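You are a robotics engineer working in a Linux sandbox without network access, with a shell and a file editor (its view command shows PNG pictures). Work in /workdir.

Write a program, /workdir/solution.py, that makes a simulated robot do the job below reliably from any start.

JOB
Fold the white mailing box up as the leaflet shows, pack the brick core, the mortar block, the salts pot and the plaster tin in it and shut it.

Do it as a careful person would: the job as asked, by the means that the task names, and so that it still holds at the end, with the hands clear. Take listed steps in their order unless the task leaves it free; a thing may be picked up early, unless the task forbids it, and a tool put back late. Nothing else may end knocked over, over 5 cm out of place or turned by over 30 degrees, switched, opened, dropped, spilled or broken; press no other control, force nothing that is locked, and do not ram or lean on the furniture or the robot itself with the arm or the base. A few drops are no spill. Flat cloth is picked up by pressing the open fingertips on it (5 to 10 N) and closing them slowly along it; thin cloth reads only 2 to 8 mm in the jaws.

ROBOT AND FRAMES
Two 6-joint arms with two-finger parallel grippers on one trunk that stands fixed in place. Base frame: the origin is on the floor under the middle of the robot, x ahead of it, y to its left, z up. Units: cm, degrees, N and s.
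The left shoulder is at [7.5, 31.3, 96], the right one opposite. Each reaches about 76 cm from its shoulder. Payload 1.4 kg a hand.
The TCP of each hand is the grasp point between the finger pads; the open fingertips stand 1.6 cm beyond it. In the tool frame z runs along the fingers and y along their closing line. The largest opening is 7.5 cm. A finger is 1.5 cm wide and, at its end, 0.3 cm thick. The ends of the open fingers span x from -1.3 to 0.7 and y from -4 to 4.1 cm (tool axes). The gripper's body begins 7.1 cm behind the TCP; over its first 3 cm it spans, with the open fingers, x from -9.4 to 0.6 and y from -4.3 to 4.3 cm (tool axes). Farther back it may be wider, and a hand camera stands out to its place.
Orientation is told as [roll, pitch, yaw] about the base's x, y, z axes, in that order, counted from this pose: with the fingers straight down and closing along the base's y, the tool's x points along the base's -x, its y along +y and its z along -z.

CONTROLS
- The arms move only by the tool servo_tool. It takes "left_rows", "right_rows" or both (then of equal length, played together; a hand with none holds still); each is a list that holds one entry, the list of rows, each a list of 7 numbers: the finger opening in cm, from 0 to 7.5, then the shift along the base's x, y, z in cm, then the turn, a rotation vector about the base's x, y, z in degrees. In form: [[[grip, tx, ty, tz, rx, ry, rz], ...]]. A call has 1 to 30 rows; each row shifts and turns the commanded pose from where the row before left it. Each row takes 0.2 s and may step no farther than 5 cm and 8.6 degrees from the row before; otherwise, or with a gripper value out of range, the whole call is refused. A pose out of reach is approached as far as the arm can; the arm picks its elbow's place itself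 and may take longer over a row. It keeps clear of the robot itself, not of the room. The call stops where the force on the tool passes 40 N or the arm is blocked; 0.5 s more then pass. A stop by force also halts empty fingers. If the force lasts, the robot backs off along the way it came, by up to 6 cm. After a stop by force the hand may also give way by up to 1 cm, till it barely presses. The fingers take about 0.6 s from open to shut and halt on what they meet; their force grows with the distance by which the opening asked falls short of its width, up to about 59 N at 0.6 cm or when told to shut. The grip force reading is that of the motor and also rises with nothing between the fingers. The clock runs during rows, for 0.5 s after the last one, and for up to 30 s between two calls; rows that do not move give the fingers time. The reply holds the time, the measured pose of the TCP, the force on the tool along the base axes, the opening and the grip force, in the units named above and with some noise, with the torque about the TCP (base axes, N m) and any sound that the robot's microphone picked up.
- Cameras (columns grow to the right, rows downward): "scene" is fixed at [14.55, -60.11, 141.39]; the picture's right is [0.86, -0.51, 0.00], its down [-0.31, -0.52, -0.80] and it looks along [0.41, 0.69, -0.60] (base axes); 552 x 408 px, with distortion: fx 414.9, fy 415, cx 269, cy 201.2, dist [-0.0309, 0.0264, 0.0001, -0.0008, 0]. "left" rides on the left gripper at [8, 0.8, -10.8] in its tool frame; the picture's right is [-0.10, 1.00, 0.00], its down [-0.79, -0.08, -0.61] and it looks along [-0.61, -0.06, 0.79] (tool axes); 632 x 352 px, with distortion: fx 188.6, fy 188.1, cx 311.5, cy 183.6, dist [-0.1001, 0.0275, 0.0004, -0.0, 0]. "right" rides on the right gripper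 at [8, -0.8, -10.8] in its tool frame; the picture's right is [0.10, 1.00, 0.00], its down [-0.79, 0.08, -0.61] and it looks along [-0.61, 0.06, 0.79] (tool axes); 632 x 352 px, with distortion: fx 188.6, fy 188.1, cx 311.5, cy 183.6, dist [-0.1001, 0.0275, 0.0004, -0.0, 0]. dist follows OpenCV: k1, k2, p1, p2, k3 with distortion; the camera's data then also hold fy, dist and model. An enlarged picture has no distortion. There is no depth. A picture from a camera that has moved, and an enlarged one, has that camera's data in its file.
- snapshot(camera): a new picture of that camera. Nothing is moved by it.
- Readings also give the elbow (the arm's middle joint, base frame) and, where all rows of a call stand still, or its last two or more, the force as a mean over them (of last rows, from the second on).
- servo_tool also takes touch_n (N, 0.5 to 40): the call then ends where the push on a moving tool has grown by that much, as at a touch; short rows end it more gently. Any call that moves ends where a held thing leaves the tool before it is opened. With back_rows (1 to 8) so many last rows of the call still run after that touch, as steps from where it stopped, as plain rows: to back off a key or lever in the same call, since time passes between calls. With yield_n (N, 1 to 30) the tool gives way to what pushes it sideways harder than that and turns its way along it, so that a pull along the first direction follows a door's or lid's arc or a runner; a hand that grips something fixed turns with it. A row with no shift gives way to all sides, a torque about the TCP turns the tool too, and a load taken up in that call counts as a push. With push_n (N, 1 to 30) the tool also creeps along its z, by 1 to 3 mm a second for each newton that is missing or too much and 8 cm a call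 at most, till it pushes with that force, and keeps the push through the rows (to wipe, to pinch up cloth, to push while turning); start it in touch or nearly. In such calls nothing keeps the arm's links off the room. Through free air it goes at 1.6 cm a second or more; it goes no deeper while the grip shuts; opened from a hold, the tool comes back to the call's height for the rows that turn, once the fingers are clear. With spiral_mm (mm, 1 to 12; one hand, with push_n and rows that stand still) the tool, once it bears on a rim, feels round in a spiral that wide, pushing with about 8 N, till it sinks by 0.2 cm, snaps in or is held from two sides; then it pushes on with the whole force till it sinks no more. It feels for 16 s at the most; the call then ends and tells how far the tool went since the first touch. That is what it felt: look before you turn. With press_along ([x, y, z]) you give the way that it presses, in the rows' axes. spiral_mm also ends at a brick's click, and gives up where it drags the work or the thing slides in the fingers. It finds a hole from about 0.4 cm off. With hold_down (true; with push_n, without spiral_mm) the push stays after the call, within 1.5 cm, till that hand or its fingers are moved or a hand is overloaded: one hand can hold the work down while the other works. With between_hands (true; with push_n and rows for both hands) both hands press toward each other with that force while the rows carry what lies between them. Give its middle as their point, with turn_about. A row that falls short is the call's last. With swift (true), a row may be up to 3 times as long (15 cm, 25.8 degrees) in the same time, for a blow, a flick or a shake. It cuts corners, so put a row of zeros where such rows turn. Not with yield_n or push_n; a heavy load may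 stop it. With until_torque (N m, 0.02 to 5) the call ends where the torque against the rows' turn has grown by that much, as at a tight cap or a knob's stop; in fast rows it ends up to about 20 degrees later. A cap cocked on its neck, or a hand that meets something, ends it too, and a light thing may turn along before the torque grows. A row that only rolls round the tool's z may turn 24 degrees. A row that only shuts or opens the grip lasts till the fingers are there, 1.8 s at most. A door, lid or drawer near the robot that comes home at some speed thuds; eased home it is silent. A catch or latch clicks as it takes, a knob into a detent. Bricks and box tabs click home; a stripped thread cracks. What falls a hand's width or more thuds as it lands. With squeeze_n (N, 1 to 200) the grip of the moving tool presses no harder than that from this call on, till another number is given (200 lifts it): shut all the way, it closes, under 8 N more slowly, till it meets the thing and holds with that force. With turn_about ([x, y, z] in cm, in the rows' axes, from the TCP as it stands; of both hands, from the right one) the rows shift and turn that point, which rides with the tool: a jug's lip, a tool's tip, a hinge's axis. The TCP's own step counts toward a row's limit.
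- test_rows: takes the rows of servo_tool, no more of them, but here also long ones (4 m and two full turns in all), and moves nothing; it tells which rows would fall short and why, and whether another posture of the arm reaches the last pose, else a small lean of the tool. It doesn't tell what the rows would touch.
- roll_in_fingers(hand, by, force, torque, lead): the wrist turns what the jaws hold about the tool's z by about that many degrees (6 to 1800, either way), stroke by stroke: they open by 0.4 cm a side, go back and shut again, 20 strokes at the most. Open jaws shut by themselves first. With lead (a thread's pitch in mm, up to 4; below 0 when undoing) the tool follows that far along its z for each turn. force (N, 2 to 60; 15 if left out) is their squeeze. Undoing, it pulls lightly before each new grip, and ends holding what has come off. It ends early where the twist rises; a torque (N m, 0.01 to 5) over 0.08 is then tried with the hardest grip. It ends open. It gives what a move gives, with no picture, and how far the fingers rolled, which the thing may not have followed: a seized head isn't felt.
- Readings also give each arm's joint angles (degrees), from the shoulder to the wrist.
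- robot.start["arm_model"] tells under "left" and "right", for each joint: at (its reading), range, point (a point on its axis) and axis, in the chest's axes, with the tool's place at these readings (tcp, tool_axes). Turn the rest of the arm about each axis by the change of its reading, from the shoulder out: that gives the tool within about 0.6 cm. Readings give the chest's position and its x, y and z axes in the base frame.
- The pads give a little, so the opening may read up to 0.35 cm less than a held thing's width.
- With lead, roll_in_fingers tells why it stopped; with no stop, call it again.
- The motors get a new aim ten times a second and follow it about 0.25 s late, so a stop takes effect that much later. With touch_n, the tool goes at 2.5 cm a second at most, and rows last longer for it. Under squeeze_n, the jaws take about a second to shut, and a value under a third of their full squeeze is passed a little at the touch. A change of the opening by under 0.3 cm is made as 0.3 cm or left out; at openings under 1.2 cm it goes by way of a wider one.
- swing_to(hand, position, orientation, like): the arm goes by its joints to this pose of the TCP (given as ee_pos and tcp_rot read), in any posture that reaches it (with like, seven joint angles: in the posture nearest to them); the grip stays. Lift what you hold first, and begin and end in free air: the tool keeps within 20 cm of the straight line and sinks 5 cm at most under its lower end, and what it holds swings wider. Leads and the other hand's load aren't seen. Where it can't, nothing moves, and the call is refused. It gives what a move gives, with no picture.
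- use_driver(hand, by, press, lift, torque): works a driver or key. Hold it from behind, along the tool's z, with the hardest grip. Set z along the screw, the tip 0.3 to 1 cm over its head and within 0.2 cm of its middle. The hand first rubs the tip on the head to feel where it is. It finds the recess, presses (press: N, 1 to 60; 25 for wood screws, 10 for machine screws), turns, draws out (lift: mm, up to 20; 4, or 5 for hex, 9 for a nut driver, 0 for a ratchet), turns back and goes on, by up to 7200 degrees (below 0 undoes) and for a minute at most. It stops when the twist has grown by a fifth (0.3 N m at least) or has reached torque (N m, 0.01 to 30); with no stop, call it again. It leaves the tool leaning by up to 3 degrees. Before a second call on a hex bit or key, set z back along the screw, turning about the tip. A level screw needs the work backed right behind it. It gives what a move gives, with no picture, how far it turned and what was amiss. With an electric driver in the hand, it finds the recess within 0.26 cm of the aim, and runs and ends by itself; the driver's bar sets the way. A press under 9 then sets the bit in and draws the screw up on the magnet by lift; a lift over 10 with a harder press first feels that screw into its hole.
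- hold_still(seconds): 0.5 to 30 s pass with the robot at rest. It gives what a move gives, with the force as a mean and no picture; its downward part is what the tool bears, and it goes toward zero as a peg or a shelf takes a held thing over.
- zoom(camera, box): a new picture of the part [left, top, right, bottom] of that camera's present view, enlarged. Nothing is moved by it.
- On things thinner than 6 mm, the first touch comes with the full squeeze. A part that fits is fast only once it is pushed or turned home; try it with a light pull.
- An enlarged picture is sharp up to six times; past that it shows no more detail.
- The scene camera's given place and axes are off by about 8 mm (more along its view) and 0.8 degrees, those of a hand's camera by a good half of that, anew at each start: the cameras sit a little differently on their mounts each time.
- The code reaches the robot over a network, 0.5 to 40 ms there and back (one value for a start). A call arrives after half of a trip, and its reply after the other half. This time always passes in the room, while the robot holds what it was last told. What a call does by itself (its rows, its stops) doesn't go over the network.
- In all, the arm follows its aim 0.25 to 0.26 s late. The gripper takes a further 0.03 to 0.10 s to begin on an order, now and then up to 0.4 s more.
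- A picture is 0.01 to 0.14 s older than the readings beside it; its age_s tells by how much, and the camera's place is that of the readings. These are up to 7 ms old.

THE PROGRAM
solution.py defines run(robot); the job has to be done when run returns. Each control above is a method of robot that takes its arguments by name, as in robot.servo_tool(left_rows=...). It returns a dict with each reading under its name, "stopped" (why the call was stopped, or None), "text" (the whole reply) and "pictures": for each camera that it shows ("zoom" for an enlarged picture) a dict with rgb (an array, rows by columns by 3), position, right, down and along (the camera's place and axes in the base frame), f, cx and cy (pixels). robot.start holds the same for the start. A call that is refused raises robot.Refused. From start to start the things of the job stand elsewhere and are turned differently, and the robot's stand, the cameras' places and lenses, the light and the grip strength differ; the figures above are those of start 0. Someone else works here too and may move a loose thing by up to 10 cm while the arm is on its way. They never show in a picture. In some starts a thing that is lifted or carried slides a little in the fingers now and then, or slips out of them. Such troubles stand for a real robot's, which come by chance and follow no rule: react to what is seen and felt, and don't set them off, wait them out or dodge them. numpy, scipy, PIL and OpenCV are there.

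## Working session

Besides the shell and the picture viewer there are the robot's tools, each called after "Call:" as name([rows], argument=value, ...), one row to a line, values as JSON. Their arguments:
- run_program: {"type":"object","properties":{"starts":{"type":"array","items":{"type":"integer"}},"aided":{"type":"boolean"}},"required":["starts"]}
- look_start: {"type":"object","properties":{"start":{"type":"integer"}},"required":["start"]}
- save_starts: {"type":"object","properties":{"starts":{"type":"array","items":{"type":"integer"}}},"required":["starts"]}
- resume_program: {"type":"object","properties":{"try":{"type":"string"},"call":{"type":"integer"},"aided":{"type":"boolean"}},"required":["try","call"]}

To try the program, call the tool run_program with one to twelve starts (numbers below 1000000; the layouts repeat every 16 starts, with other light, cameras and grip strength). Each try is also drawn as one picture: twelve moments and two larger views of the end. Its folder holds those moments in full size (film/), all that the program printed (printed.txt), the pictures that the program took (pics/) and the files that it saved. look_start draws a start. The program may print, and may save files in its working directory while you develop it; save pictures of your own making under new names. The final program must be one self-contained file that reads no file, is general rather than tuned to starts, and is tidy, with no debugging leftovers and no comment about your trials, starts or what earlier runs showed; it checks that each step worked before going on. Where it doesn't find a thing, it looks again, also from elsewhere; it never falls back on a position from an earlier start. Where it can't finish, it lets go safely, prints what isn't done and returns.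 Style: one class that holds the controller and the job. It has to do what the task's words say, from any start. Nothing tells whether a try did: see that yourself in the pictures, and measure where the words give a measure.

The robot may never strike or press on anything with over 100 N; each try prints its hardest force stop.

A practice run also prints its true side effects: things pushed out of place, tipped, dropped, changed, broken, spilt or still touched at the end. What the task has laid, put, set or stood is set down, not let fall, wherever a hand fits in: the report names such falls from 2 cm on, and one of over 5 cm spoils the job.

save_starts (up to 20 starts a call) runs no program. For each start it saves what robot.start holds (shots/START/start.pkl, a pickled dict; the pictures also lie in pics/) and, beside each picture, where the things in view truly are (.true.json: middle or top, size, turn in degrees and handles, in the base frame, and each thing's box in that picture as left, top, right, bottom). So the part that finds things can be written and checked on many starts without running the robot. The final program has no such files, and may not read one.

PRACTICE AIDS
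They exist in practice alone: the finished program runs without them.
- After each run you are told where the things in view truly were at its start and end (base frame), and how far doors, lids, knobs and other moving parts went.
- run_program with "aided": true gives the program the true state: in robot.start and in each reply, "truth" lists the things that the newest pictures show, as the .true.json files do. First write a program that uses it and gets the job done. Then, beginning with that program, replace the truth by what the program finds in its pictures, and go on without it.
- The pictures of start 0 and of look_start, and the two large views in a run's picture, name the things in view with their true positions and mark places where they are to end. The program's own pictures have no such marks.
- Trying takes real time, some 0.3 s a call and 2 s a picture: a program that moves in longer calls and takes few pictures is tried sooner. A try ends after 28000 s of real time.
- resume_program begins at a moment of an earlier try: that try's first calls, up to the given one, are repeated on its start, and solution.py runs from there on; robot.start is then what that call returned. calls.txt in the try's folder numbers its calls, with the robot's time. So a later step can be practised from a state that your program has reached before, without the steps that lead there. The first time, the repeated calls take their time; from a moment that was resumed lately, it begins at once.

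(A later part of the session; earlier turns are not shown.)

```bash
cd /workdir && cat src/d_ways.py
```

```text
    # ------------------------------------------------------------ families of hand paths

    def angle(self, name):
        return self.box[CREASE[name]]

    def on_card(self, name, u, v, box=None):
        R, origin = box_frames(self.box if box is None else box)
        return origin[NAMES.index(name)] + apply(R[NAMES.index(name)], vec(u, v, HALF))

    def hinge(self, name, box=None):
        """A crease's middle, its direction, and the panel's outward and inner directions at any angle."""
        box = (self.box if box is None else box).copy()
        box[CREASE[name]] = 0
        R, origin = (part[NAMES.index(name)] for part in box_frames(box))
        out, up = R @ (*PANELS[name].outward, 0), R[:, 2]
        return (origin + R @ (*PANELS[name].hinge, 0), np.cross(up, out),
                lambda a: times(cos(a), out) + times(sin(a), up),
                lambda a: times(cos(a), up) - times(sin(a), out))

    def pressing(self, us, vs, force):
        """Press the box's floor down on the table with the open fingertips."""
        def build(a):
            R = turn(UP, a["heading"]) @ DOWN @ turn(Y, a["lean"])
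            p = self.on_card("base", a["u"], a["v"]) - TIP * R[..., 2] + times(0.65 * np.abs(R[..., 2, 0]), UP)
            back = unit(2 * UP - R[..., 2])
            ways = [Way(p + 7.5 * back, R, 6.0), Way(p + 0.8 * back, R, 6.0, step=2, touch=("base",)),
                    Way(p, R, 6.0, times(-force * a["effort"], UP), step=0.6, touch=("base",))]
            return ways, (a["lean"] / 70) ** 2 + 3 * (1 - a["effort"])

        return build, dict(u=us, v=vs, heading=(-180, 180), lean=(-45, 28), effort=(0.7, 1))

    def prying(self, name, spans, places, angle, press, lift, follow=0.6, undercut=6):
        """Lift a panel off the table by the friction of one fingertip against its edge.

        The spans lead from the crease to that edge; the creases between them give a little.
        """
        def build(a):
            middle, along, out, inner = self.hinge(name)

            def way(t, beyond=0.0, rise=0.0, lifting=0.0, share=0.0, **more):
                slopes = t + min(0.6 * t, 12) * np.arange(len(spans))
                last = slopes[-1]
                aim = 90 - undercut + follow * last
                facing = axes(np.cross(inner(aim), -out(aim)), inner(aim), -out(aim)) @ turn(Y, a["slant"])
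                p = middle + times(a["place"], along) + spans @ out(slopes) + beyond * out(last)
                p = p + times(0.65 * np.abs(sin(a["slant"])) - HALF + 0.03 + rise, inner(last))
                chord = atan(spans @ sin(slopes), spans @ cos(slopes))
                return Way(p - apply(facing, (0, -2, TIP)), facing @ turn(UP, 180 * (a["flip"] > 0)), 4,
                           lifting * inner(chord) - times(share * press * a["effort"], out(chord)), **more)

            ways = [way(0, 0.6, 5), way(0, 0.6, 0.7, step=2), way(0, 0.6, 0, -5, step=0.3),
                    way(0, 0.6, 0, -5, 0.6), way(0, 0, 0, -3, 1, step=0.25)]
            ways += [way(t, 0, 0, min(t / 15, 1) * lift, np.interp(t, (25, 45), (1, 0.7)), step=0.8,
                         box=self.folded(**{name: t}), touch=NAMES) for t in np.linspace(0, angle, 7)[1:]]
            ways += [ways[-1]._replace(p=ways[-1].p + 1.0 * out(angle), force=NONE)]
            ways += [ways[-1]._replace(p=ways[-1].p + 2 * out(angle) + 3 * UP, step=2)]
            return ways, (a["slant"] / 35) ** 2 + (a["place"] / 12) ** 2 + 6 * (1 - a["effort"])

        return build, dict(place=places, slant=(-35, 35), flip=(-1, 1), effort=(0.8, 1))

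    def pushing(self, name, radius, places, angle, moment, deep=2.0, last_depth=2.0):
        """Fold a raised panel on: the shut fingers lift its edge and then slide down behind it."""
        def build(a):
            middle, along, out, inner = self.hinge(name)
            first = self.box[CREASE[name]]
            twist = turn(Y, a["slant"]) @ turn(UP, a["spin"])
            flat, narrow = np.abs(cos(a["spin"])), np.abs(sin(a["spin"]))
            ways = []
            plain = min(angle, 135)
            for t in [*np.linspace(first, plain, 3 + int((plain - first) / 10)), *np.arange(angle, plain, -4)[::-1]]:
                aim = 90 - a["lean"] + a["follow"] * (t - first) / (angle - first)
                R = axes(np.cross(inner(aim), -out(aim)), inner(aim), -out(aim)) @ twist
                steep = aim + 10 * flat - t
                lowest = 0.65 * np.abs(R[..., 2, 0]) + 0.3 * np.abs(R[..., 2, 1])
                depth = np.interp(steep, (-5, 25), (last_depth, np.clip(radius * sin(min(first, 60)) - 0.5, 0.6, deep)))
                depth = np.minimum(depth, radius * sin(min(t, 60)) - 0.1 - lowest)
                touching = np.maximum(aim, t)
                proud = 0.65 * np.abs(dot(R[..., 0], inner(touching))) + 0.3 * np.abs(dot(R[..., 1], inner(touching)))
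                tip = middle + times(a["place"], along) + radius * out(t) - times(depth, out(touching))
                tip = tip - times(HALF + proud + 0.12 * depth * flat * (steep > 5), inner(touching))
                bite = np.tan(np.radians(np.clip(steep - 25, 0, 60)))
                lever = radius - depth * (steep < 0)
                force = times(moment * np.interp(t, (45, 90, 135, 150), (1, 0.72, 0.72, 2.4)) / lever,
                              inner(t) - times(bite + np.interp(t, (110, 135, 152), (0, 0.25, 0.2)), out(t)))
                riding = {n: -3 * max(t - 136, 0) for n in NAMES if "ear" in n and PANELS[n].parent == name and t > 135}
                ways.append(Way(tip - TIP * R[..., 2], R, 0, force, step=0.7, box=self.folded(**{name: t}, **riding),
                                touch=(name,), loose=times(steep < -20, out(t))))
            clear = ways[0]._replace(p=ways[0].p + 1.0 * out(0), force=NONE, step=2)
            ways = [clear._replace(p=clear.p + 5 * UP, touch=()), clear, ways[0]._replace(force=NONE)] + ways
            sprung = max(0.55 * angle, first)
            back = min(ways[3:], key=lambda way: abs(way.box[CREASE[name]] - sprung))
            ways.append(back._replace(p=back.p - 0.7 * inner(sprung) + 0.7 * UP, force=NONE, step=1))
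            ways.append(ways[-1]._replace(p=ways[-1].p + 5 * UP, step=2.5))
            heel = dot(apply(R, (-0.7, 0, -0.7)), inner(angle))
            return ways, ((a["slant"] / 70) ** 2 + ((a["lean"] - 25) / 45) ** 2 + ((aim - 100) / 70) ** 2
                          + ((a["place"] - np.mean(places)) / 15) ** 2 + (angle > 120) * unease(-8 * (heel + 0.35)))

        return build, dict(place=places, slant=(-45, 45), spin=(-10, 190), lean=(-10, 35), follow=(-20, 50))

    def gripping(self, name, us, vs, headings, stages, force=NONE, wide=4.0, spare=()):
        """Pinch a panel and take it through these states of the box. The heading is the fingers' on the flat card."""
        def build(a):
            boxes = stages()
            z = vec(cos(a["heading"]), sin(a["heading"]), 0)
            y = times(np.sign(a["flip"] + 1e-9), UP)
            grasp, at = axes(np.cross(y, z), y, z), vec(a["u"], a["v"], 0) - TIP * z

            def way(box, gap, back=0.0, **more):
                R, origin = (part[NAMES.index(name)] for part in box_frames(box))
                return Way(origin + apply(R, at - back * z), R @ grasp, gap, box=box, touch=(name,) + spare, **more)

            ways = [way(boxes[0], wide, 6.5), way(boxes[0], wide, step=1.5), way(boxes[0], 0, step=1)]
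            ways += [way(box, 0, force=force, step=1.5) for box in boxes[1:]]
            ways += [way(boxes[-1], 2.5, step=1), way(boxes[-1], 2.5, 6.5, step=2)]
            return ways, ((a["heading"] - np.mean(headings)) / 70) ** 2 + ((a["u"] - np.mean(us)) / 10) ** 2

        return build, dict(u=us, v=vs, heading=headings, flip=(-1, 1))

    def handling(self, stages, force=NONE):
        """Take the tray through these states by its double wall."""
        return self.gripping("front", (-5, 5), (-10.2, -10.2), (55, 125), stages, force, spare=("top", "inner"))

    def towing(self, side, stages):
        """Take the box through these states by a side wall."""
        s = PANELS[side].outward[0]
        return self.gripping(side, (13.2 * s, 13.2 * s), (-4, 4), (55 + 90 * s, 125 + 90 * s), stages)

    def clamping(self):
        """Hold the tray down by its double wall."""
        build, ranges = self.handling(lambda: [self.box] * 2, -8 * UP)

        def hold(a):
            ways, dislike = build(a)
            return ways[:4], dislike

        return hold, ranges

    def tipping(self, angle=75):
        """Bend the back wall's crease by tipping the tray up about it."""
        def tipped(by, back):
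            box = self.folded(back=back)
            box[3] -= by
            box[:3] += self.hinge("back")[0] - self.hinge("back", box)[0]
            return box

        return self.handling(lambda: [tipped(t, max(t, self.angle("back"))) for t in np.linspace(0, angle, 9)]
                             + [tipped(t, max(t, 0.55 * angle)) for t in np.linspace(angle, 0, 5)[1:]], -2 * UP)

    def winging(self, name, back, angle=157):
        """Roll a wing over on to the lid, which is held at this slope."""
        def stages():
            first = max(self.angle(name), 25)
            boxes = [self.folded(**{name: first})]
            boxes += [self.folded(back=back, lid=0, flap=min(0, 120 - t), **{name: t})
                      for t in [*np.linspace(first, angle, 6), 120, 94]]
            return boxes + [self.folded(back=35, lid=0, **{name: 94})]

        s = PANELS[name].outward[0]
        return self.gripping(name, sorted((13.1 * s, 13.6 * s)), (23.4, 23.9), (-125 - 15 * s, -55 - 15 * s), stages,
                             wide=6.5, spare=("flap", "lid"))

    def flapping(self, back, angle=113):
        """Bend the flap only so far that it will still press against the front wall from inside."""
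        def stages():
            first, last = self.box, self.folded(back=back, lid=0, flap=angle)
            return [first + t * (last - first) for t in np.linspace(0, 1, 7)] + [
                self.folded(back=b, lid=0, flap=t) for b, t in ((back, 85), (40, 69), (30, 67))]

        return self.gripping("flap", (-6, 6), (30, 30.4), (-145, -35), stages)

    def carrying(self, name, spot):
        """Take a sample from where it is and set it down on this spot of the box's floor."""
        place, heading = self.places[name], self.headings.get(name)

        def build(a):
            askew = 0 * a["heading"] if heading is None else (a["heading"] - heading + 45) % 90 - 45
            wide = SIZES[name][0] * (cos(askew) + np.abs(sin(askew))) + 1.4
            R = turn(UP, a["heading"]) @ DOWN @ turn(Y, a["lean"])
            turned = turn(UP, a["turn"]) @ R
            take = np.append(place[:2], TABLE + 2.0) + 0 * R[..., 2]
            at = vec(spot[0] + a["u"], spot[1] + a["v"])
            put = self.on_card("base", at[..., 0], at[..., 1]) + 2.0 * UP
            ways = [Way(take + 4 * UP - 3 * R[..., 2], R, OPEN), Way(take, R, OPEN, step=1.5, touch=(name,)),
                    Way(take, R, 0, touch=(name,)), Way(take + 3 * UP, R, 0, step=1.5, touch=(name,))]
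            ways = [way._replace(fixed=True) for way in ways]
            ways += [Way(put + 7 * UP, turned, 0), Way(put + 1 * UP, turned, wide, step=1.5),
                     Way(put, turned, wide, -3 * UP, step=0.5), Way(put + 8 * UP, turned, wide, step=2)]
            return ways, ((a["lean"] / 50) ** 2 + (a["turn"] / 300) ** 2 + (askew / 15) ** 2 + (a["u"] ** 2 + a["v"] ** 2) / 4
                          + sum(unease(3 * (length(at - other) - 5.2)) for other in self.packed.values()))

        return build, dict(heading=(-180, 180), lean=(-50, 35), turn=(-150, 150), u=(-0.6, 0.6), v=(-0.4, 0.8))

    def seating(self):
        """Pinch the double wall and rock inwards, which shears the inner wall down into its slots."""
        def build(a):
            middle, along, out, inner = self.hinge("front")
            tip = middle + times(a["place"], along) + 3.7 * out(90) + 0.3 * inner(90)

            def way(aim, gap, rise=0.0, **more):
                R = axes(np.cross(inner(aim), -out(aim)), inner(aim), -out(aim)) @ turn(Y, a["slant"])
                return Way(tip + rise * UP - TIP * R[..., 2], R @ turn(UP, 180 * (a["flip"] > 0)), gap,
                           touch=("front", "top", "inner"), **more)

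            ways = [way(90, 3.5, 6), way(90, 1.6, step=1), way(90, 0, step=0.5)]
            ways += [way(aim, 0, force=-10 * UP, step=0.5) for aim in (90, 105, 120)]
            return ways + [way(110, 3.5, step=1), way(110, 3.5, 6)], (a["slant"] / 30) ** 2 + (a["place"] / 6) ** 2

        return build, dict(place=(-4, 4), slant=(-25, 25), flip=(-1, 1))

    def poking(self, name, angle):
        """Swing an ear in with the shut fingers, low down, so that its wall is hardly pushed."""
        def build(a):
            middle, along, out, inner = self.hinge(name)
            first = self.box[CREASE[name]]
            along = along * np.sign(along[2])
            finger = BALLS[FROM_TIP < 4.3, 1:4] - (0, 0, TIP)
            ways, dislike = [], (a["about x"] ** 2 + a["about y"] ** 2) / 60 ** 2
            for t in np.linspace(first, angle, 10):
                heading = a["heading"] + a["follow"] * (t - first) * np.cross(out(0), inner(0))[2]
                R = turn(vec(a["about x"], a["about y"], 0)) @ turn(UP, heading) @ DOWN
                facing = unit(inner(t) * (1, 1, 0))
                proud = dot(apply(R[..., None, :, :], finger), facing) + RADIUS[FROM_TIP < 4.3]
                shank, proud = proud.max(-1), proud[..., finger[:, 2] > -1.2].max(-1)
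                dislike = dislike + np.maximum(shank - 1.1, 0) / 4 + (t < 55) * np.maximum(shank - proud - 0.1, 0)
                p = middle - np.interp(t, (50, 90), (1.85, 1.3)) * along + 4.4 * out(t) - times(proud + HALF, facing)
                ways.append(Way(p - TIP * R[..., 2], R, 0, np.interp(t, (30, 90), (1.7, 1.1)) * facing, step=0.9,
                                box=self.folded(**{name: t}), touch=(name,)))
            clear = ways[0]._replace(p=ways[0].p - (1.4 + 4 * length(along[:2])) * unit(inner(first) * (1, 1, 0)),
                                     force=NONE, step=2, touch=())
            ways = [clear._replace(p=clear.p + 5.5 * UP), clear] + ways
            back = min(ways[2:], key=lambda way: abs(way.box[CREASE[name]] - 0.6 * angle))
            ways.append(back._replace(p=back.p - 1.2 * inner(0.6 * angle), force=NONE, step=1))
            ways.append(ways[-1]._replace(p=ways[-1].p + 5.5 * UP, step=2.5))
            return ways, dislike

        return build, {"about x": (-35, 35), "about y": (-35, 35), "heading": (-180, 180), "follow": (0, 0.8)}

    def rolling(self):
        """Tip the inner wall over with one finger and squeeze it home against the other, right down at the floor."""
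        def build(a):
            middle, along, out, inner = self.hinge("front")
            first, bent = self.angle("front"), self.angle("top") + self.angle("inner")
            stages = [(first, bent, 0.5), (first / 2 + 43, bent + 2, 1)]
            stages += [stage for stage in ((92, 8, 2), (94, 25, 3.3), (94, 45, 3.5), (93, 65, 3.5), (91, 80, 4), (86, 88, 4),
                                           (86, 100, 4.5), (87, 112, 5.5), (88, 122, 6), (89, 132, 6), (90, 145, 6), (90, 157, 6),
                                           (90, 180, 6)) if stage[1] > bent + 4]
            ways = []
            for front, t, force in stages:
                top = min(0.8 * t, 85)
                aim = 90 - np.interp(t, (0, 90, 120, 150), (1, 0.7, 0.6, 0)) * a["lean"]
                facing = axes(np.cross(inner(aim), -out(aim)), inner(aim), -out(aim)) @ turn(Y, a["slant"])
                crest = middle + times(a["place"], along) + 5.48 * out(front) + 0.63 * out(front + top)
                reach = np.interp(t, (112, 145, 157, 180), (3.8, 5.2, 5.3, 4.9))
                tip = crest + reach * out(front + t) - (HALF + 0.3 * max(cos(t), 0)) * inner(front + t)
                gap = OPEN if t < 115 else 0.9 + reach * sin(t) + np.interp(t, (120, 160), (1.0, 0))
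                tip = tip + times(0.65 * np.abs(sin(a["slant"])) * sin(min(t, 90)), UP)
                ways.append(Way(tip - apply(facing, (0, gap / 2, TIP)), facing @ turn(UP, 180 * (a["flip"] > 0)), gap,
                                force * inner(min(front + t + 10 * (t > 85), 195)), step=0.6,
                                box=self.folded(front=front, top=top, inner=t - top), touch=("front", "top", "inner")))
            clear = ways[0]._replace(p=ways[0].p + 2.5 * out(0), force=NONE, step=2)
            ways = [clear._replace(p=clear.p + 4 * UP, touch=()), clear] + ways
            ways.append(ways[-1]._replace(gap=3.0, force=NONE))
            ways.append(ways[-1]._replace(p=ways[-1].p + 8 * UP, step=2))
            return ways, (a["slant"] / 40) ** 2 + ((a["lean"] - 25) / 40) ** 2 + (a["place"] / 10) ** 2

        return build, dict(place=(-5, 5), slant=(-35, 35), flip=(-1, 1), lean=(10, 35))

    def shutting_stages(self):
        """States of the box as the lid is swept over (9), the flap tucked in (8) and the lid pressed home (3)."""
        first, flap = self.angle("back") + self.angle("lid"), self.angle("flap")
        stages = [(t, flap) for t in (*np.linspace(first, max(first, 90), 5), *np.linspace(max(first, 90), 150, 5)[1:])]
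        stages += [(150, flap)] * 3 + [(150, flap + 15), (149, 100), (150, 116), (159, 114), (167, 110)]
        stages += [(170, 96), (176, 92), (181, 90)]
        return [self.folded(back=max(min(t, 90) - self.angle("lid") * (t < 90), self.angle("back")),
                            lid=max(t - 90, self.angle("lid")), flap=folded) for t, folded in stages]

    def closing(self):
        """Sweep the lid over with one finger and press it home, while the other finger backs the box."""
        def build(a):
            boxes = self.shutting_stages()
            along, out, inner = self.hinge("back")[1:]
            first = self.angle("back") + self.angle("lid")
            start = np.clip((19.8 * sin(min(first, 60)) - 1) / 0.85, 1, 5)
            ways = []
            for i, box in enumerate(boxes):
                t = box[CREASE["back"]] + box[CREASE["lid"]]
                depth = np.interp(t, (first, first + 25), (0, -0.8)) + start + np.interp(t, (90, 135), (0, 9.6 - start))
                aim = np.interp(t, (30, 70), (1, 0)) * (38 - a["lean"]) + np.interp(i, (6, 8, 9, 10, 14, 19), (52, 74, 74, 52, 52, 64))
                facing = axes(np.cross(inner(aim), -out(aim)), inner(aim), -out(aim)) @ turn(Y, a["slant"])
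                touching = np.maximum(t, aim + 11)
                tip = self.on_card("lid", a["place"], 27.46, box) - HALF * inner(t) - times(depth, out(touching))
                proud = 0.65 * np.abs(sin(a["slant"])) * sin(touching - aim) + 0.3 * np.abs(cos(touching - aim))
                tip = tip - times(HALF + proud, inner(touching))
                behind = (self.on_card("back", 0, 12, box) - tip) @ out(0) + 0.35 + 0.4 * np.abs(sin(a["slant"]))
                gap = 0 if i < 9 else OPEN if i < 11 else behind / sin(aim)
                ways.append(Way(tip - apply(facing, vec(0, gap / 2, TIP)), facing @ turn(UP, 180 * (a["flip"] > 0)), gap,
                                np.interp(t, (90, 135, 152, 168, 181), (1.2, 2, 2, 3.5, 9)) * inner(t), step=1,
                                box=box, touch=("lid", "flap", "back", "back ear+", "back ear-")))
            clear = ways[0]._replace(p=ways[0].p + 1.5 * out(0), force=NONE, step=2)
            ways = [clear._replace(p=clear.p - 7 * clear.R[..., 2]), clear, ways[0]._replace(force=NONE)] + ways
            ways.append(ways[-1]._replace(p=ways[-1].p + 1 * UP + 0.7 * out(0), force=NONE, step=0.25))
            ways.append(ways[-1]._replace(p=ways[-1].p + 6 * UP + 5 * out(0), step=2))
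            return ways, (a["slant"] / 40) ** 2 + ((a["lean"] - 45) / 30) ** 2 + (a["place"] / 5) ** 2

        return build, dict(place=(-4, 4), slant=(-30, 30), flip=(-1, 1), lean=(35, 55))

    def tucking(self):
        """Keep the box from sliding while its lid is swept over, then push the flap in behind the front wall."""
        def build(a):
            boxes = self.shutting_stages()
            middle, along, out, inner = self.hinge("front")
            aim = a["aim"]
            R = axes(np.cross(inner(aim), -out(aim)), inner(aim), -out(aim)) @ turn(Y, a["slant"])
            R = R @ turn(UP, 180 * (a["flip"] > 0))

            def against(point, normal, box, room=0.0, force=NONE, **more):
                proud = np.abs(normal @ R) @ (0.65, 0.3, 0)
                return Way(point + times(2 * HALF + proud + room, normal) - TIP * R[..., 2], R, 0, force,
                           box=box, touch=("front", "inner", "top", "flap"), **more)

            def on_flap(box, *more):
                normal = -box_frames(box)[0][NAMES.index("flap")][:, 2]
                return against(self.on_card("flap", a["place"], 31.1, box), normal, box, *more, step=0.6)

            wall = self.on_card("front", a["place"], -9.7)
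            ways = [against(wall + 6 * UP, out(0), None, 2), against(wall, out(0), None, 1.5, step=2)]
            ways += [against(wall, out(0), box, step=0.4) for box in boxes[:1] + boxes[:9]]
            ways += [against(wall + 4 * UP, out(0), boxes[9], 3.5, step=2), on_flap(boxes[10], 1.5), on_flap(boxes[11])]
            ways += [on_flap(box, 0, -force * out(0)) for box, force in zip(boxes[12:17], (1.5, 2.5, 3, 3, 2.5))]
            ways += [against(wall + 6 * UP, out(0), box, room, step=1) for box, room in zip(boxes[17:], (1, 3, 3))]
            ways += [ways[-1], ways[-1]._replace(p=ways[-1].p + 3 * UP, step=2)]
            return ways, (a["place"] / 4) ** 2 + (a["slant"] / 60) ** 2 + ((aim - 48) / 30) ** 2

        return build, dict(place=(-3, 3), aim=(35, 60), slant=(-40, 40), flip=(-1, 1))
```

```bash
cd /workdir && cat src/e_job.py
```

```text
    # ------------------------------------------------------------ carrying them out

    def note(self, *a):
        pass

    def park(self, hand):
        self.travel(hand, Way(MOUNT[hand] * (1, 1.3, 1) + (22, 0, 4), DOWN, self.now[hand].gap))

    def let_go(self):
        for hand in HANDS:
            ways, self.retreat[hand] = self.retreat[hand], []
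            if ways:
                self.follow({hand: ways})

    def approach(self, hand, ways):
        """Go to the first of these ways, with the other hand clear of all of them."""
        other = OTHER[hand]
        if not self.retreat[other] and self.crowding(self.judge(hand, ways, 1)[1], self.present_balls(other)).max() > 0.5:
            self.park(other)
        self.travel(hand, ways[0])

    @staticmethod
    def ways(plan, hand):
        return plan.roles[hand][0](plan.settings[hand])[0]

    def best_plan(self, works, help=None, may_slide=False):
        plans = [self.choose({hand: work, **({OTHER[hand]: help} if help else {})}, may_slide)
                 for work in works for hand in HANDS]
        return min(plans, key=lambda plan: plan.cost)

    def arrange(self, works, help=None, may_slide=True):
        """Plan a step. Where it is awkward, first slide the box to a better place."""
        plan = self.best_plan(works, help)
        self.note("plan", plan)
        if may_slide and plan.cost > 4.5 and self.handles():
            elsewhere = self.best_plan(works, help, True)
            self.note("else", elsewhere)
            if elsewhere.cost < plan.cost - 1.5:
                self.slide(*elsewhere.slide.values())
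                plan = self.choose(elsewhere.roles, like=elsewhere)
                self.note("then", plan)
        if plan.cost > 15:
            raise Setback("the hands can't get there")
        return plan

    def team_up(self, works, hold=None, may_slide=True):
        """Have one hand hold the box, if need be, and the other wait over its work. Gives that hand and its ways."""
        plan = self.arrange(works, hold, may_slide)
        hand = next(iter(plan.roles))
        if hold:
            holder = OTHER[hand]
            self.approach(holder, self.ways(plan, holder))
            self.look((holder,))
            ways = self.ways(plan, holder)
            self.follow({holder: ways[1:]})
            self.retreat[holder] = [ways[1]._replace(step=0.2 if ways[1].gap > 5 else 1), ways[0]]
            self.doubt(0.2, 0.5)
        self.approach(hand, self.ways(plan, hand))
        self.look()
        return hand, self.ways(plan, hand)

    def touch_on(self, hand, ways):
        """All ways begin with a hover, a place close by the work and the first touch."""
        self.follow({hand: ways[1:2]})
        self.settle(hand)
        self.follow({hand: ways[2:3]})

    def leave(self, hand, ways, dwell=0):
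        """A crease that is held for a while springs back less."""
        if dwell:
            self.reading = self.robot.hold_still(seconds=dwell)
        self.follow({hand: ways})
        self.let_go()

    def play(self, hand, ways, *stops, dwell=0):
        """Follow the ways in a few goes."""
        self.touch_on(hand, ways)
        for a, b in zip((3,) + stops, stops + (-2,)):
            self.follow({hand: ways[a:b]})
        self.leave(hand, ways[-2:], dwell)

    def bend(self, hand, ways, dwell=0):
        """Follow the ways as hard as it takes."""
        self.touch_on(hand, ways)
        self.push_on({hand: ways[3:-2]})
        self.leave(hand, ways[-2:], dwell)

    def twist(self, hand, ways, peak, dwell):
        """Follow the ways of a pinch, with a pause at one of them."""
        self.touch_on(hand, ways)
        self.held[hand] = "card"
        for way in ways[3:peak + 1]:
            self.follow({hand: [way]})
        if dwell:
            self.reading = self.robot.hold_still(seconds=dwell)
        if ways[peak + 1:-2]:
            self.follow({hand: ways[peak + 1:-2]})
        self.held[hand] = None
        self.leave(hand, ways[-2:])

    def push_on(self, paths):
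        """Play the ways one by one, pushing harder where the fingertips fall behind."""
        extra = {hand: NONE for hand in paths}
        stages = [dict(zip(paths, ways)) for ways in zip(*paths.values())]
        for stage in stages:
            for _ in range(3):
                self.follow({hand: [self.bearable(hand, way._replace(force=way.force + extra[hand]))]
                             for hand, way in stage.items()})
                worst = 0
                for hand, way in stage.items():
                    short = -self.miss(hand)
                    short -= way.loose * np.clip(dot(short, way.loose), -0.5, 0.5)
                    more = 0.85 * extra[hand] + np.clip(short, -1.5, 1.5) * (1.0, 1.0, 3.0)
                    extra[hand] = more * min(1, 1 / (length(more / (5, 5, 14)) + 1e-9))
                    worst = max(worst, length(short * (1, 1, 1.5)))
                if worst < (0.45 if stage is stages[-1] else 0.8):
                    break
            if worst > 2.7:
                for hand in paths:
                    self.withdraw(hand)
                raise Setback("the card didn't move as it should")

    def withdraw(self, hand):
        """Stop pushing and draw the fingers back."""
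        p, R = self.true_pose(hand)
        gap = min(self.now[hand].gap * 2, OPEN)
        self.follow({hand: [Way(p, R, gap, step=1), Way(p + 7 * unit(UP - R[:, 2]), R, gap, step=1.5)]})

    # ------------------------------------------------------------ the steps

    def calibrate(self):
        """Look at the flat card with each hand from varied postures."""
        for hand in HANDS:
            seen = []

            def build(a):
                R = turn(vec(a["about x"], a["about y"], 0)) @ turn(UP, a["heading"]) @ DOWN
                p = vec(self.box[0] + a["x"], self.box[1] + a["y"] * np.sign(MOUNT[hand][1]), TABLE + a["z"])
                at, axis = self.camera_mount[hand]
                facing = dot(apply(R, axis[:, 2]), unit(self.on_card("base", 0, 4) - p - apply(R, at)))
                wrist = arm_joints(hand, p, R)[..., 3:] / (25, 25, 60)
                alike = sum(np.exp(-dot(wrist - old, wrist - old) / 2) for old in seen)
                return [Way(p, R, 0.0)], alike + 3 * (1 - facing)

            ranges = {"x": (-12, 6), "y": (-5, 16), "z": (8, 16), "about x": (-35, 35), "about y": (-35, 35),
                      "heading": (-180, 180)}
            ways = []
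            for _ in range(6):
                ways += self.ways(self.choose({hand: (build, ranges)}, count=120), hand)
                seen.append(arm_joints(hand, *ways[-1][:2])[3:] / (25, 25, 60))
            for i in np.argsort([wrist[2] for wrist in seen]):
                self.approach(hand, [ways[i]])
                self.look((hand,))
            self.park(hand)

    def survey(self):
        for hand in HANDS:
            self.park(hand)
        self.find_card()
        self.nearest = self.box[0] - 8
        self.calibrate()
        self.find_things()

    def handles(self, stages=None):
        """The ways in which the box can be taken hold of as it is now."""
        if self.clicks >= 2:
            return [self.handling(stages)]
        return [self.towing(side, stages) for side in ("side+", "side-") if self.angle(side) > 55]

    def slide(self, x, y, angle):
        """Shift and turn the box on the table."""
        pose = [0, 1, 5]
        goal = self.box[pose] + (x, y, angle)

        def stages():
            boxes = np.tile(self.box, (5, 1))
            boxes[:, pose] = np.linspace(self.box[pose], goal, 5)
            return list(boxes)

        self.twist(*self.team_up(self.handles(stages), may_slide=False), 6, 0)
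        self.box[pose] = goal
        self.doubt(1.5, 4)
        self.check()

    def raise_side(self, side):
        s = PANELS[side].outward[0]
        hold = self.pressing(sorted((-1 * s, -5.5 * s)), (-3.5, 3.5), 25)
        if self.angle(side) < 13:
            self.play(*self.team_up([self.prying(side, [5.47], (-4, 4), 50, 11.3, 4)], hold), 4, 5, dwell=8)
            self.check(**{side: 24})
        if self.angle(side) >= 13:
            self.bend(*self.team_up([self.pushing(side, 5.47, (-5, 5), 151, 18, 2.0, 0.9)], hold), dwell=12)
            self.check(**{side: 88}, **{ear: -22 for ear in NAMES if PANELS[ear].parent == side})

    def fold_ear(self, ear):
        self.bend(*self.team_up([self.poking(ear, 152)], self.pressing((-6, 6), (-6, 6), 15)), dwell=12)
        self.check(**{ear: 88, PANELS[ear].parent: 87})

    def square_side(self, side):
        hold = self.pressing((-6, 6), (-5, 5), 15)
        self.play(*self.team_up([self.pushing(side, 5.47, (-5, 5), 95, 18)], hold))
        self.check(**{side: 88})

    def raise_front(self, front):
        if self.angle(front) < 7:
            work = self.prying(front, [5.48, 0.63, 5.32], (-2, 2), 33, 8.5, 2.5, 0.7)
            self.play(*self.team_up([work], self.pressing((-2, 2), (-2, 3), 22)), 4, 5, 9, dwell=8)
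            self.check(front=13, top=0, inner=0)
        if self.angle(front) >= 7:
            work = self.pushing(front, 11.43, (-2, 2), 100, 26, 4.5, 4.5)
            self.bend(*self.team_up([work], self.pressing((-2, 2), (0, 4), 19)), dwell=10)
            self.check(front=52, top=5, inner=3)

    def roll_front(self):
        if self.angle("top") + self.angle("inner") < 150:
            hand, ways = self.team_up([self.rolling()], self.pressing((-3, 3), (2, 5), 19))
            self.touch_on(hand, ways)
            self.push_on({hand: ways[3:-3]})
            for _ in range(4):
                self.follow({hand: [ways[-3]._replace(gap=1.9), ways[-3]._replace(gap=0)]})
                self.reading = self.robot.hold_still(seconds=1)
                self.note("gap", self.reading[hand + "_finger_gap"], self.reading[hand + "_grip_force"])
                if self.reading[hand + "_finger_gap"] < 0.95:
                    break
            self.leave(hand, ways[-2:])
            self.check(front=90, top=75, inner=105)
        if self.angle("top") + self.angle("inner") >= 150 and self.clicks < 2:
            self.play(*self.team_up([self.seating()]))
            self.check(front=90, top=90, inner=90)

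    def raise_back(self, back):
        self.twist(*self.team_up([self.tipping()]), 10, 10)
        self.check(back=31, lid=0)

    def fold_wing(self, wing):
        works = [self.winging(wing, back) for back in (35, 55)]
        self.twist(*self.team_up(works, self.pressing((-6, 6), (-4.5, -1), 15)), 8, 12)
        self.check(**{wing: 92, "back": 32, "lid": 0, "flap": 0})

    def fold_flap(self, flap):
        self.twist(*self.team_up([self.flapping(back) for back in (20, 32)], self.clamping()), 8, 10)
        self.check(flap=67, back=25, lid=0)

    def pick_up(self, name):
        """Go over a sample till it is seen to be where it was thought, and take it."""
        for _ in range(4):
            if name not in self.places:
                self.find_things()
            free = [spot for spot in SPOTS if all(length(spot - other) > 3 for other in self.packed.values())]
            plan = self.arrange([self.carrying(name, spot) for spot in free])
            hand, planned = next(iter(plan.roles)), self.places[name]
            self.approach(hand, self.ways(plan, hand))
            self.find_things()
            if length(self.places[name] - planned) < 2:
                break
        else:
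            raise Setback("the %s keeps moving" % name)
        middle = self.ways(plan, hand)[6].p
        spot = min(free, key=lambda spot: length(self.on_card("base", *spot) - middle))
        self.load = self.choose({hand: self.carrying(name, spot)}, like=plan)
        ways = self.ways(self.load, hand)
        self.travel(hand, ways[0])
        self.settle(hand, 0.25)
        self.follow({hand: ways[1:2]})
        self.settle(hand, 0.25)
        self.follow({hand: ways[2:3]}, squeeze_n=15)
        del self.places[name]
        if abs(self.reading[hand + "_finger_gap"] - SIZES[name][0]) > 1:
            self.follow({hand: ways[1::-1]}, squeeze_n=200)
            raise Setback("the %s isn't in the fingers as it should be" % name)
        self.held[hand] = name
        self.follow({hand: ways[3:4]})

    def pack(self, name):
        if name not in self.held.values():
            self.pick_up(name)
        hand = next(iter(self.load.roles))
        self.travel(hand, self.ways(self.load, hand)[4])
        self.doubt(0.5, 2)
        self.look()
        ways = self.ways(self.load, hand)
        self.follow({hand: [way._replace(gap=0) for way in ways[4:7]]})
        still_held, self.held[hand] = self.holds(hand), None
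        self.follow({hand: [ways[6]._replace(force=NONE, step=1)]}, squeeze_n=200)
        self.follow({hand: ways[7:]})
        if still_held:
            self.packed[name] = (turn(UP, -self.box[5]) @ (ways[6].p - self.box[:3]))[:2]
        self.check()

    def shut(self):
        plan = self.arrange([self.closing()], self.tucking())
        hand, other = plan.roles
        self.approach(other, self.ways(plan, other))
        self.travel(hand, self.ways(plan, hand)[0])
        self.look()
        ways = {each: self.ways(plan, each) for each in HANDS}
        for each in (other, hand):
            self.touch_on(each, ways[each])
        self.push_on({hand: ways[hand][3:12]})
        self.follow({hand: ways[hand][12:15]})
        self.follow({other: ways[other][12:14]})
        self.settle(other)
        self.push_on({each: ways[each][14:-2] for each in HANDS})
        self.leave(hand, ways[hand][-2:], 8)
        self.leave(other, ways[other][-2:])
        self.check(lid=93, back=88, flap=86)

    # ------------------------------------------------------------ the job

    def persist(self, step, *arguments, done, enough=None, tries=5):
        """Repeat a step till it has worked. From the third try on, less is enough."""
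        for attempt in range(tries + 1):
            if done() or (attempt >= 2 and enough and enough()):
                return
            if attempt < tries:
                try:
                    self.note("try", step.__name__, *arguments)
                    step(*arguments)
                except Setback as setback:
                    self.note("setback", setback)
                    self.let_go()
                    self.check()
        raise Unfinished(" ".join([step.__name__.replace("_", " "), *arguments]))

    def fold(self, step, name, good, enough):
        self.persist(step, name, done=lambda: self.angle(name) >= good, enough=lambda: self.angle(name) >= enough)

    def by_ease(self, kind):
        """The panels of a kind that are still to be folded, the handiest first."""
        return sorted((name for name in NAMES if kind in name),
                      key=lambda name: (self.angle(name) > 60, abs(self.hinge(name)[0][0] - 37)))

    def steps(self):
        S = [self.survey]
        S += [lambda i=i: self.fold(self.raise_side, self.by_ease("side")[0], 80, 70) for i in range(2)]
        S += [lambda n=n: self.fold(self.fold_ear, n, 80, 70) for n in NAMES if "ear" in n]
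        S += [lambda n=n: self.fold(self.square_side, n, 83, 70) for n in ("side+", "side-")]
        S += [lambda: self.fold(self.raise_front, "front", 40, 30)]
        S += [lambda: self.persist(self.roll_front, done=lambda: self.clicks >= 2)]
        S += [lambda: self.fold(self.raise_back, "back", 22, 15)]
        S += [lambda n=n: self.fold(self.fold_wing, n, 86, 82) for n in ("wing+", "wing-")]
        S += [lambda: self.fold(self.fold_flap, "flap", 58, 50)]
        S += [lambda n=n: self.persist(self.pack, n, done=lambda: n in self.packed) for n in SIZES]
        S += [lambda: self.persist(self.shut, done=lambda: self.angle("back") + self.angle("lid") > 170, tries=1)]
        S += [lambda: [self.park(hand) for hand in HANDS]]
        return S


def run(robot):
    job = BoxPacker(robot)
    for step in job.steps():
        step()
```

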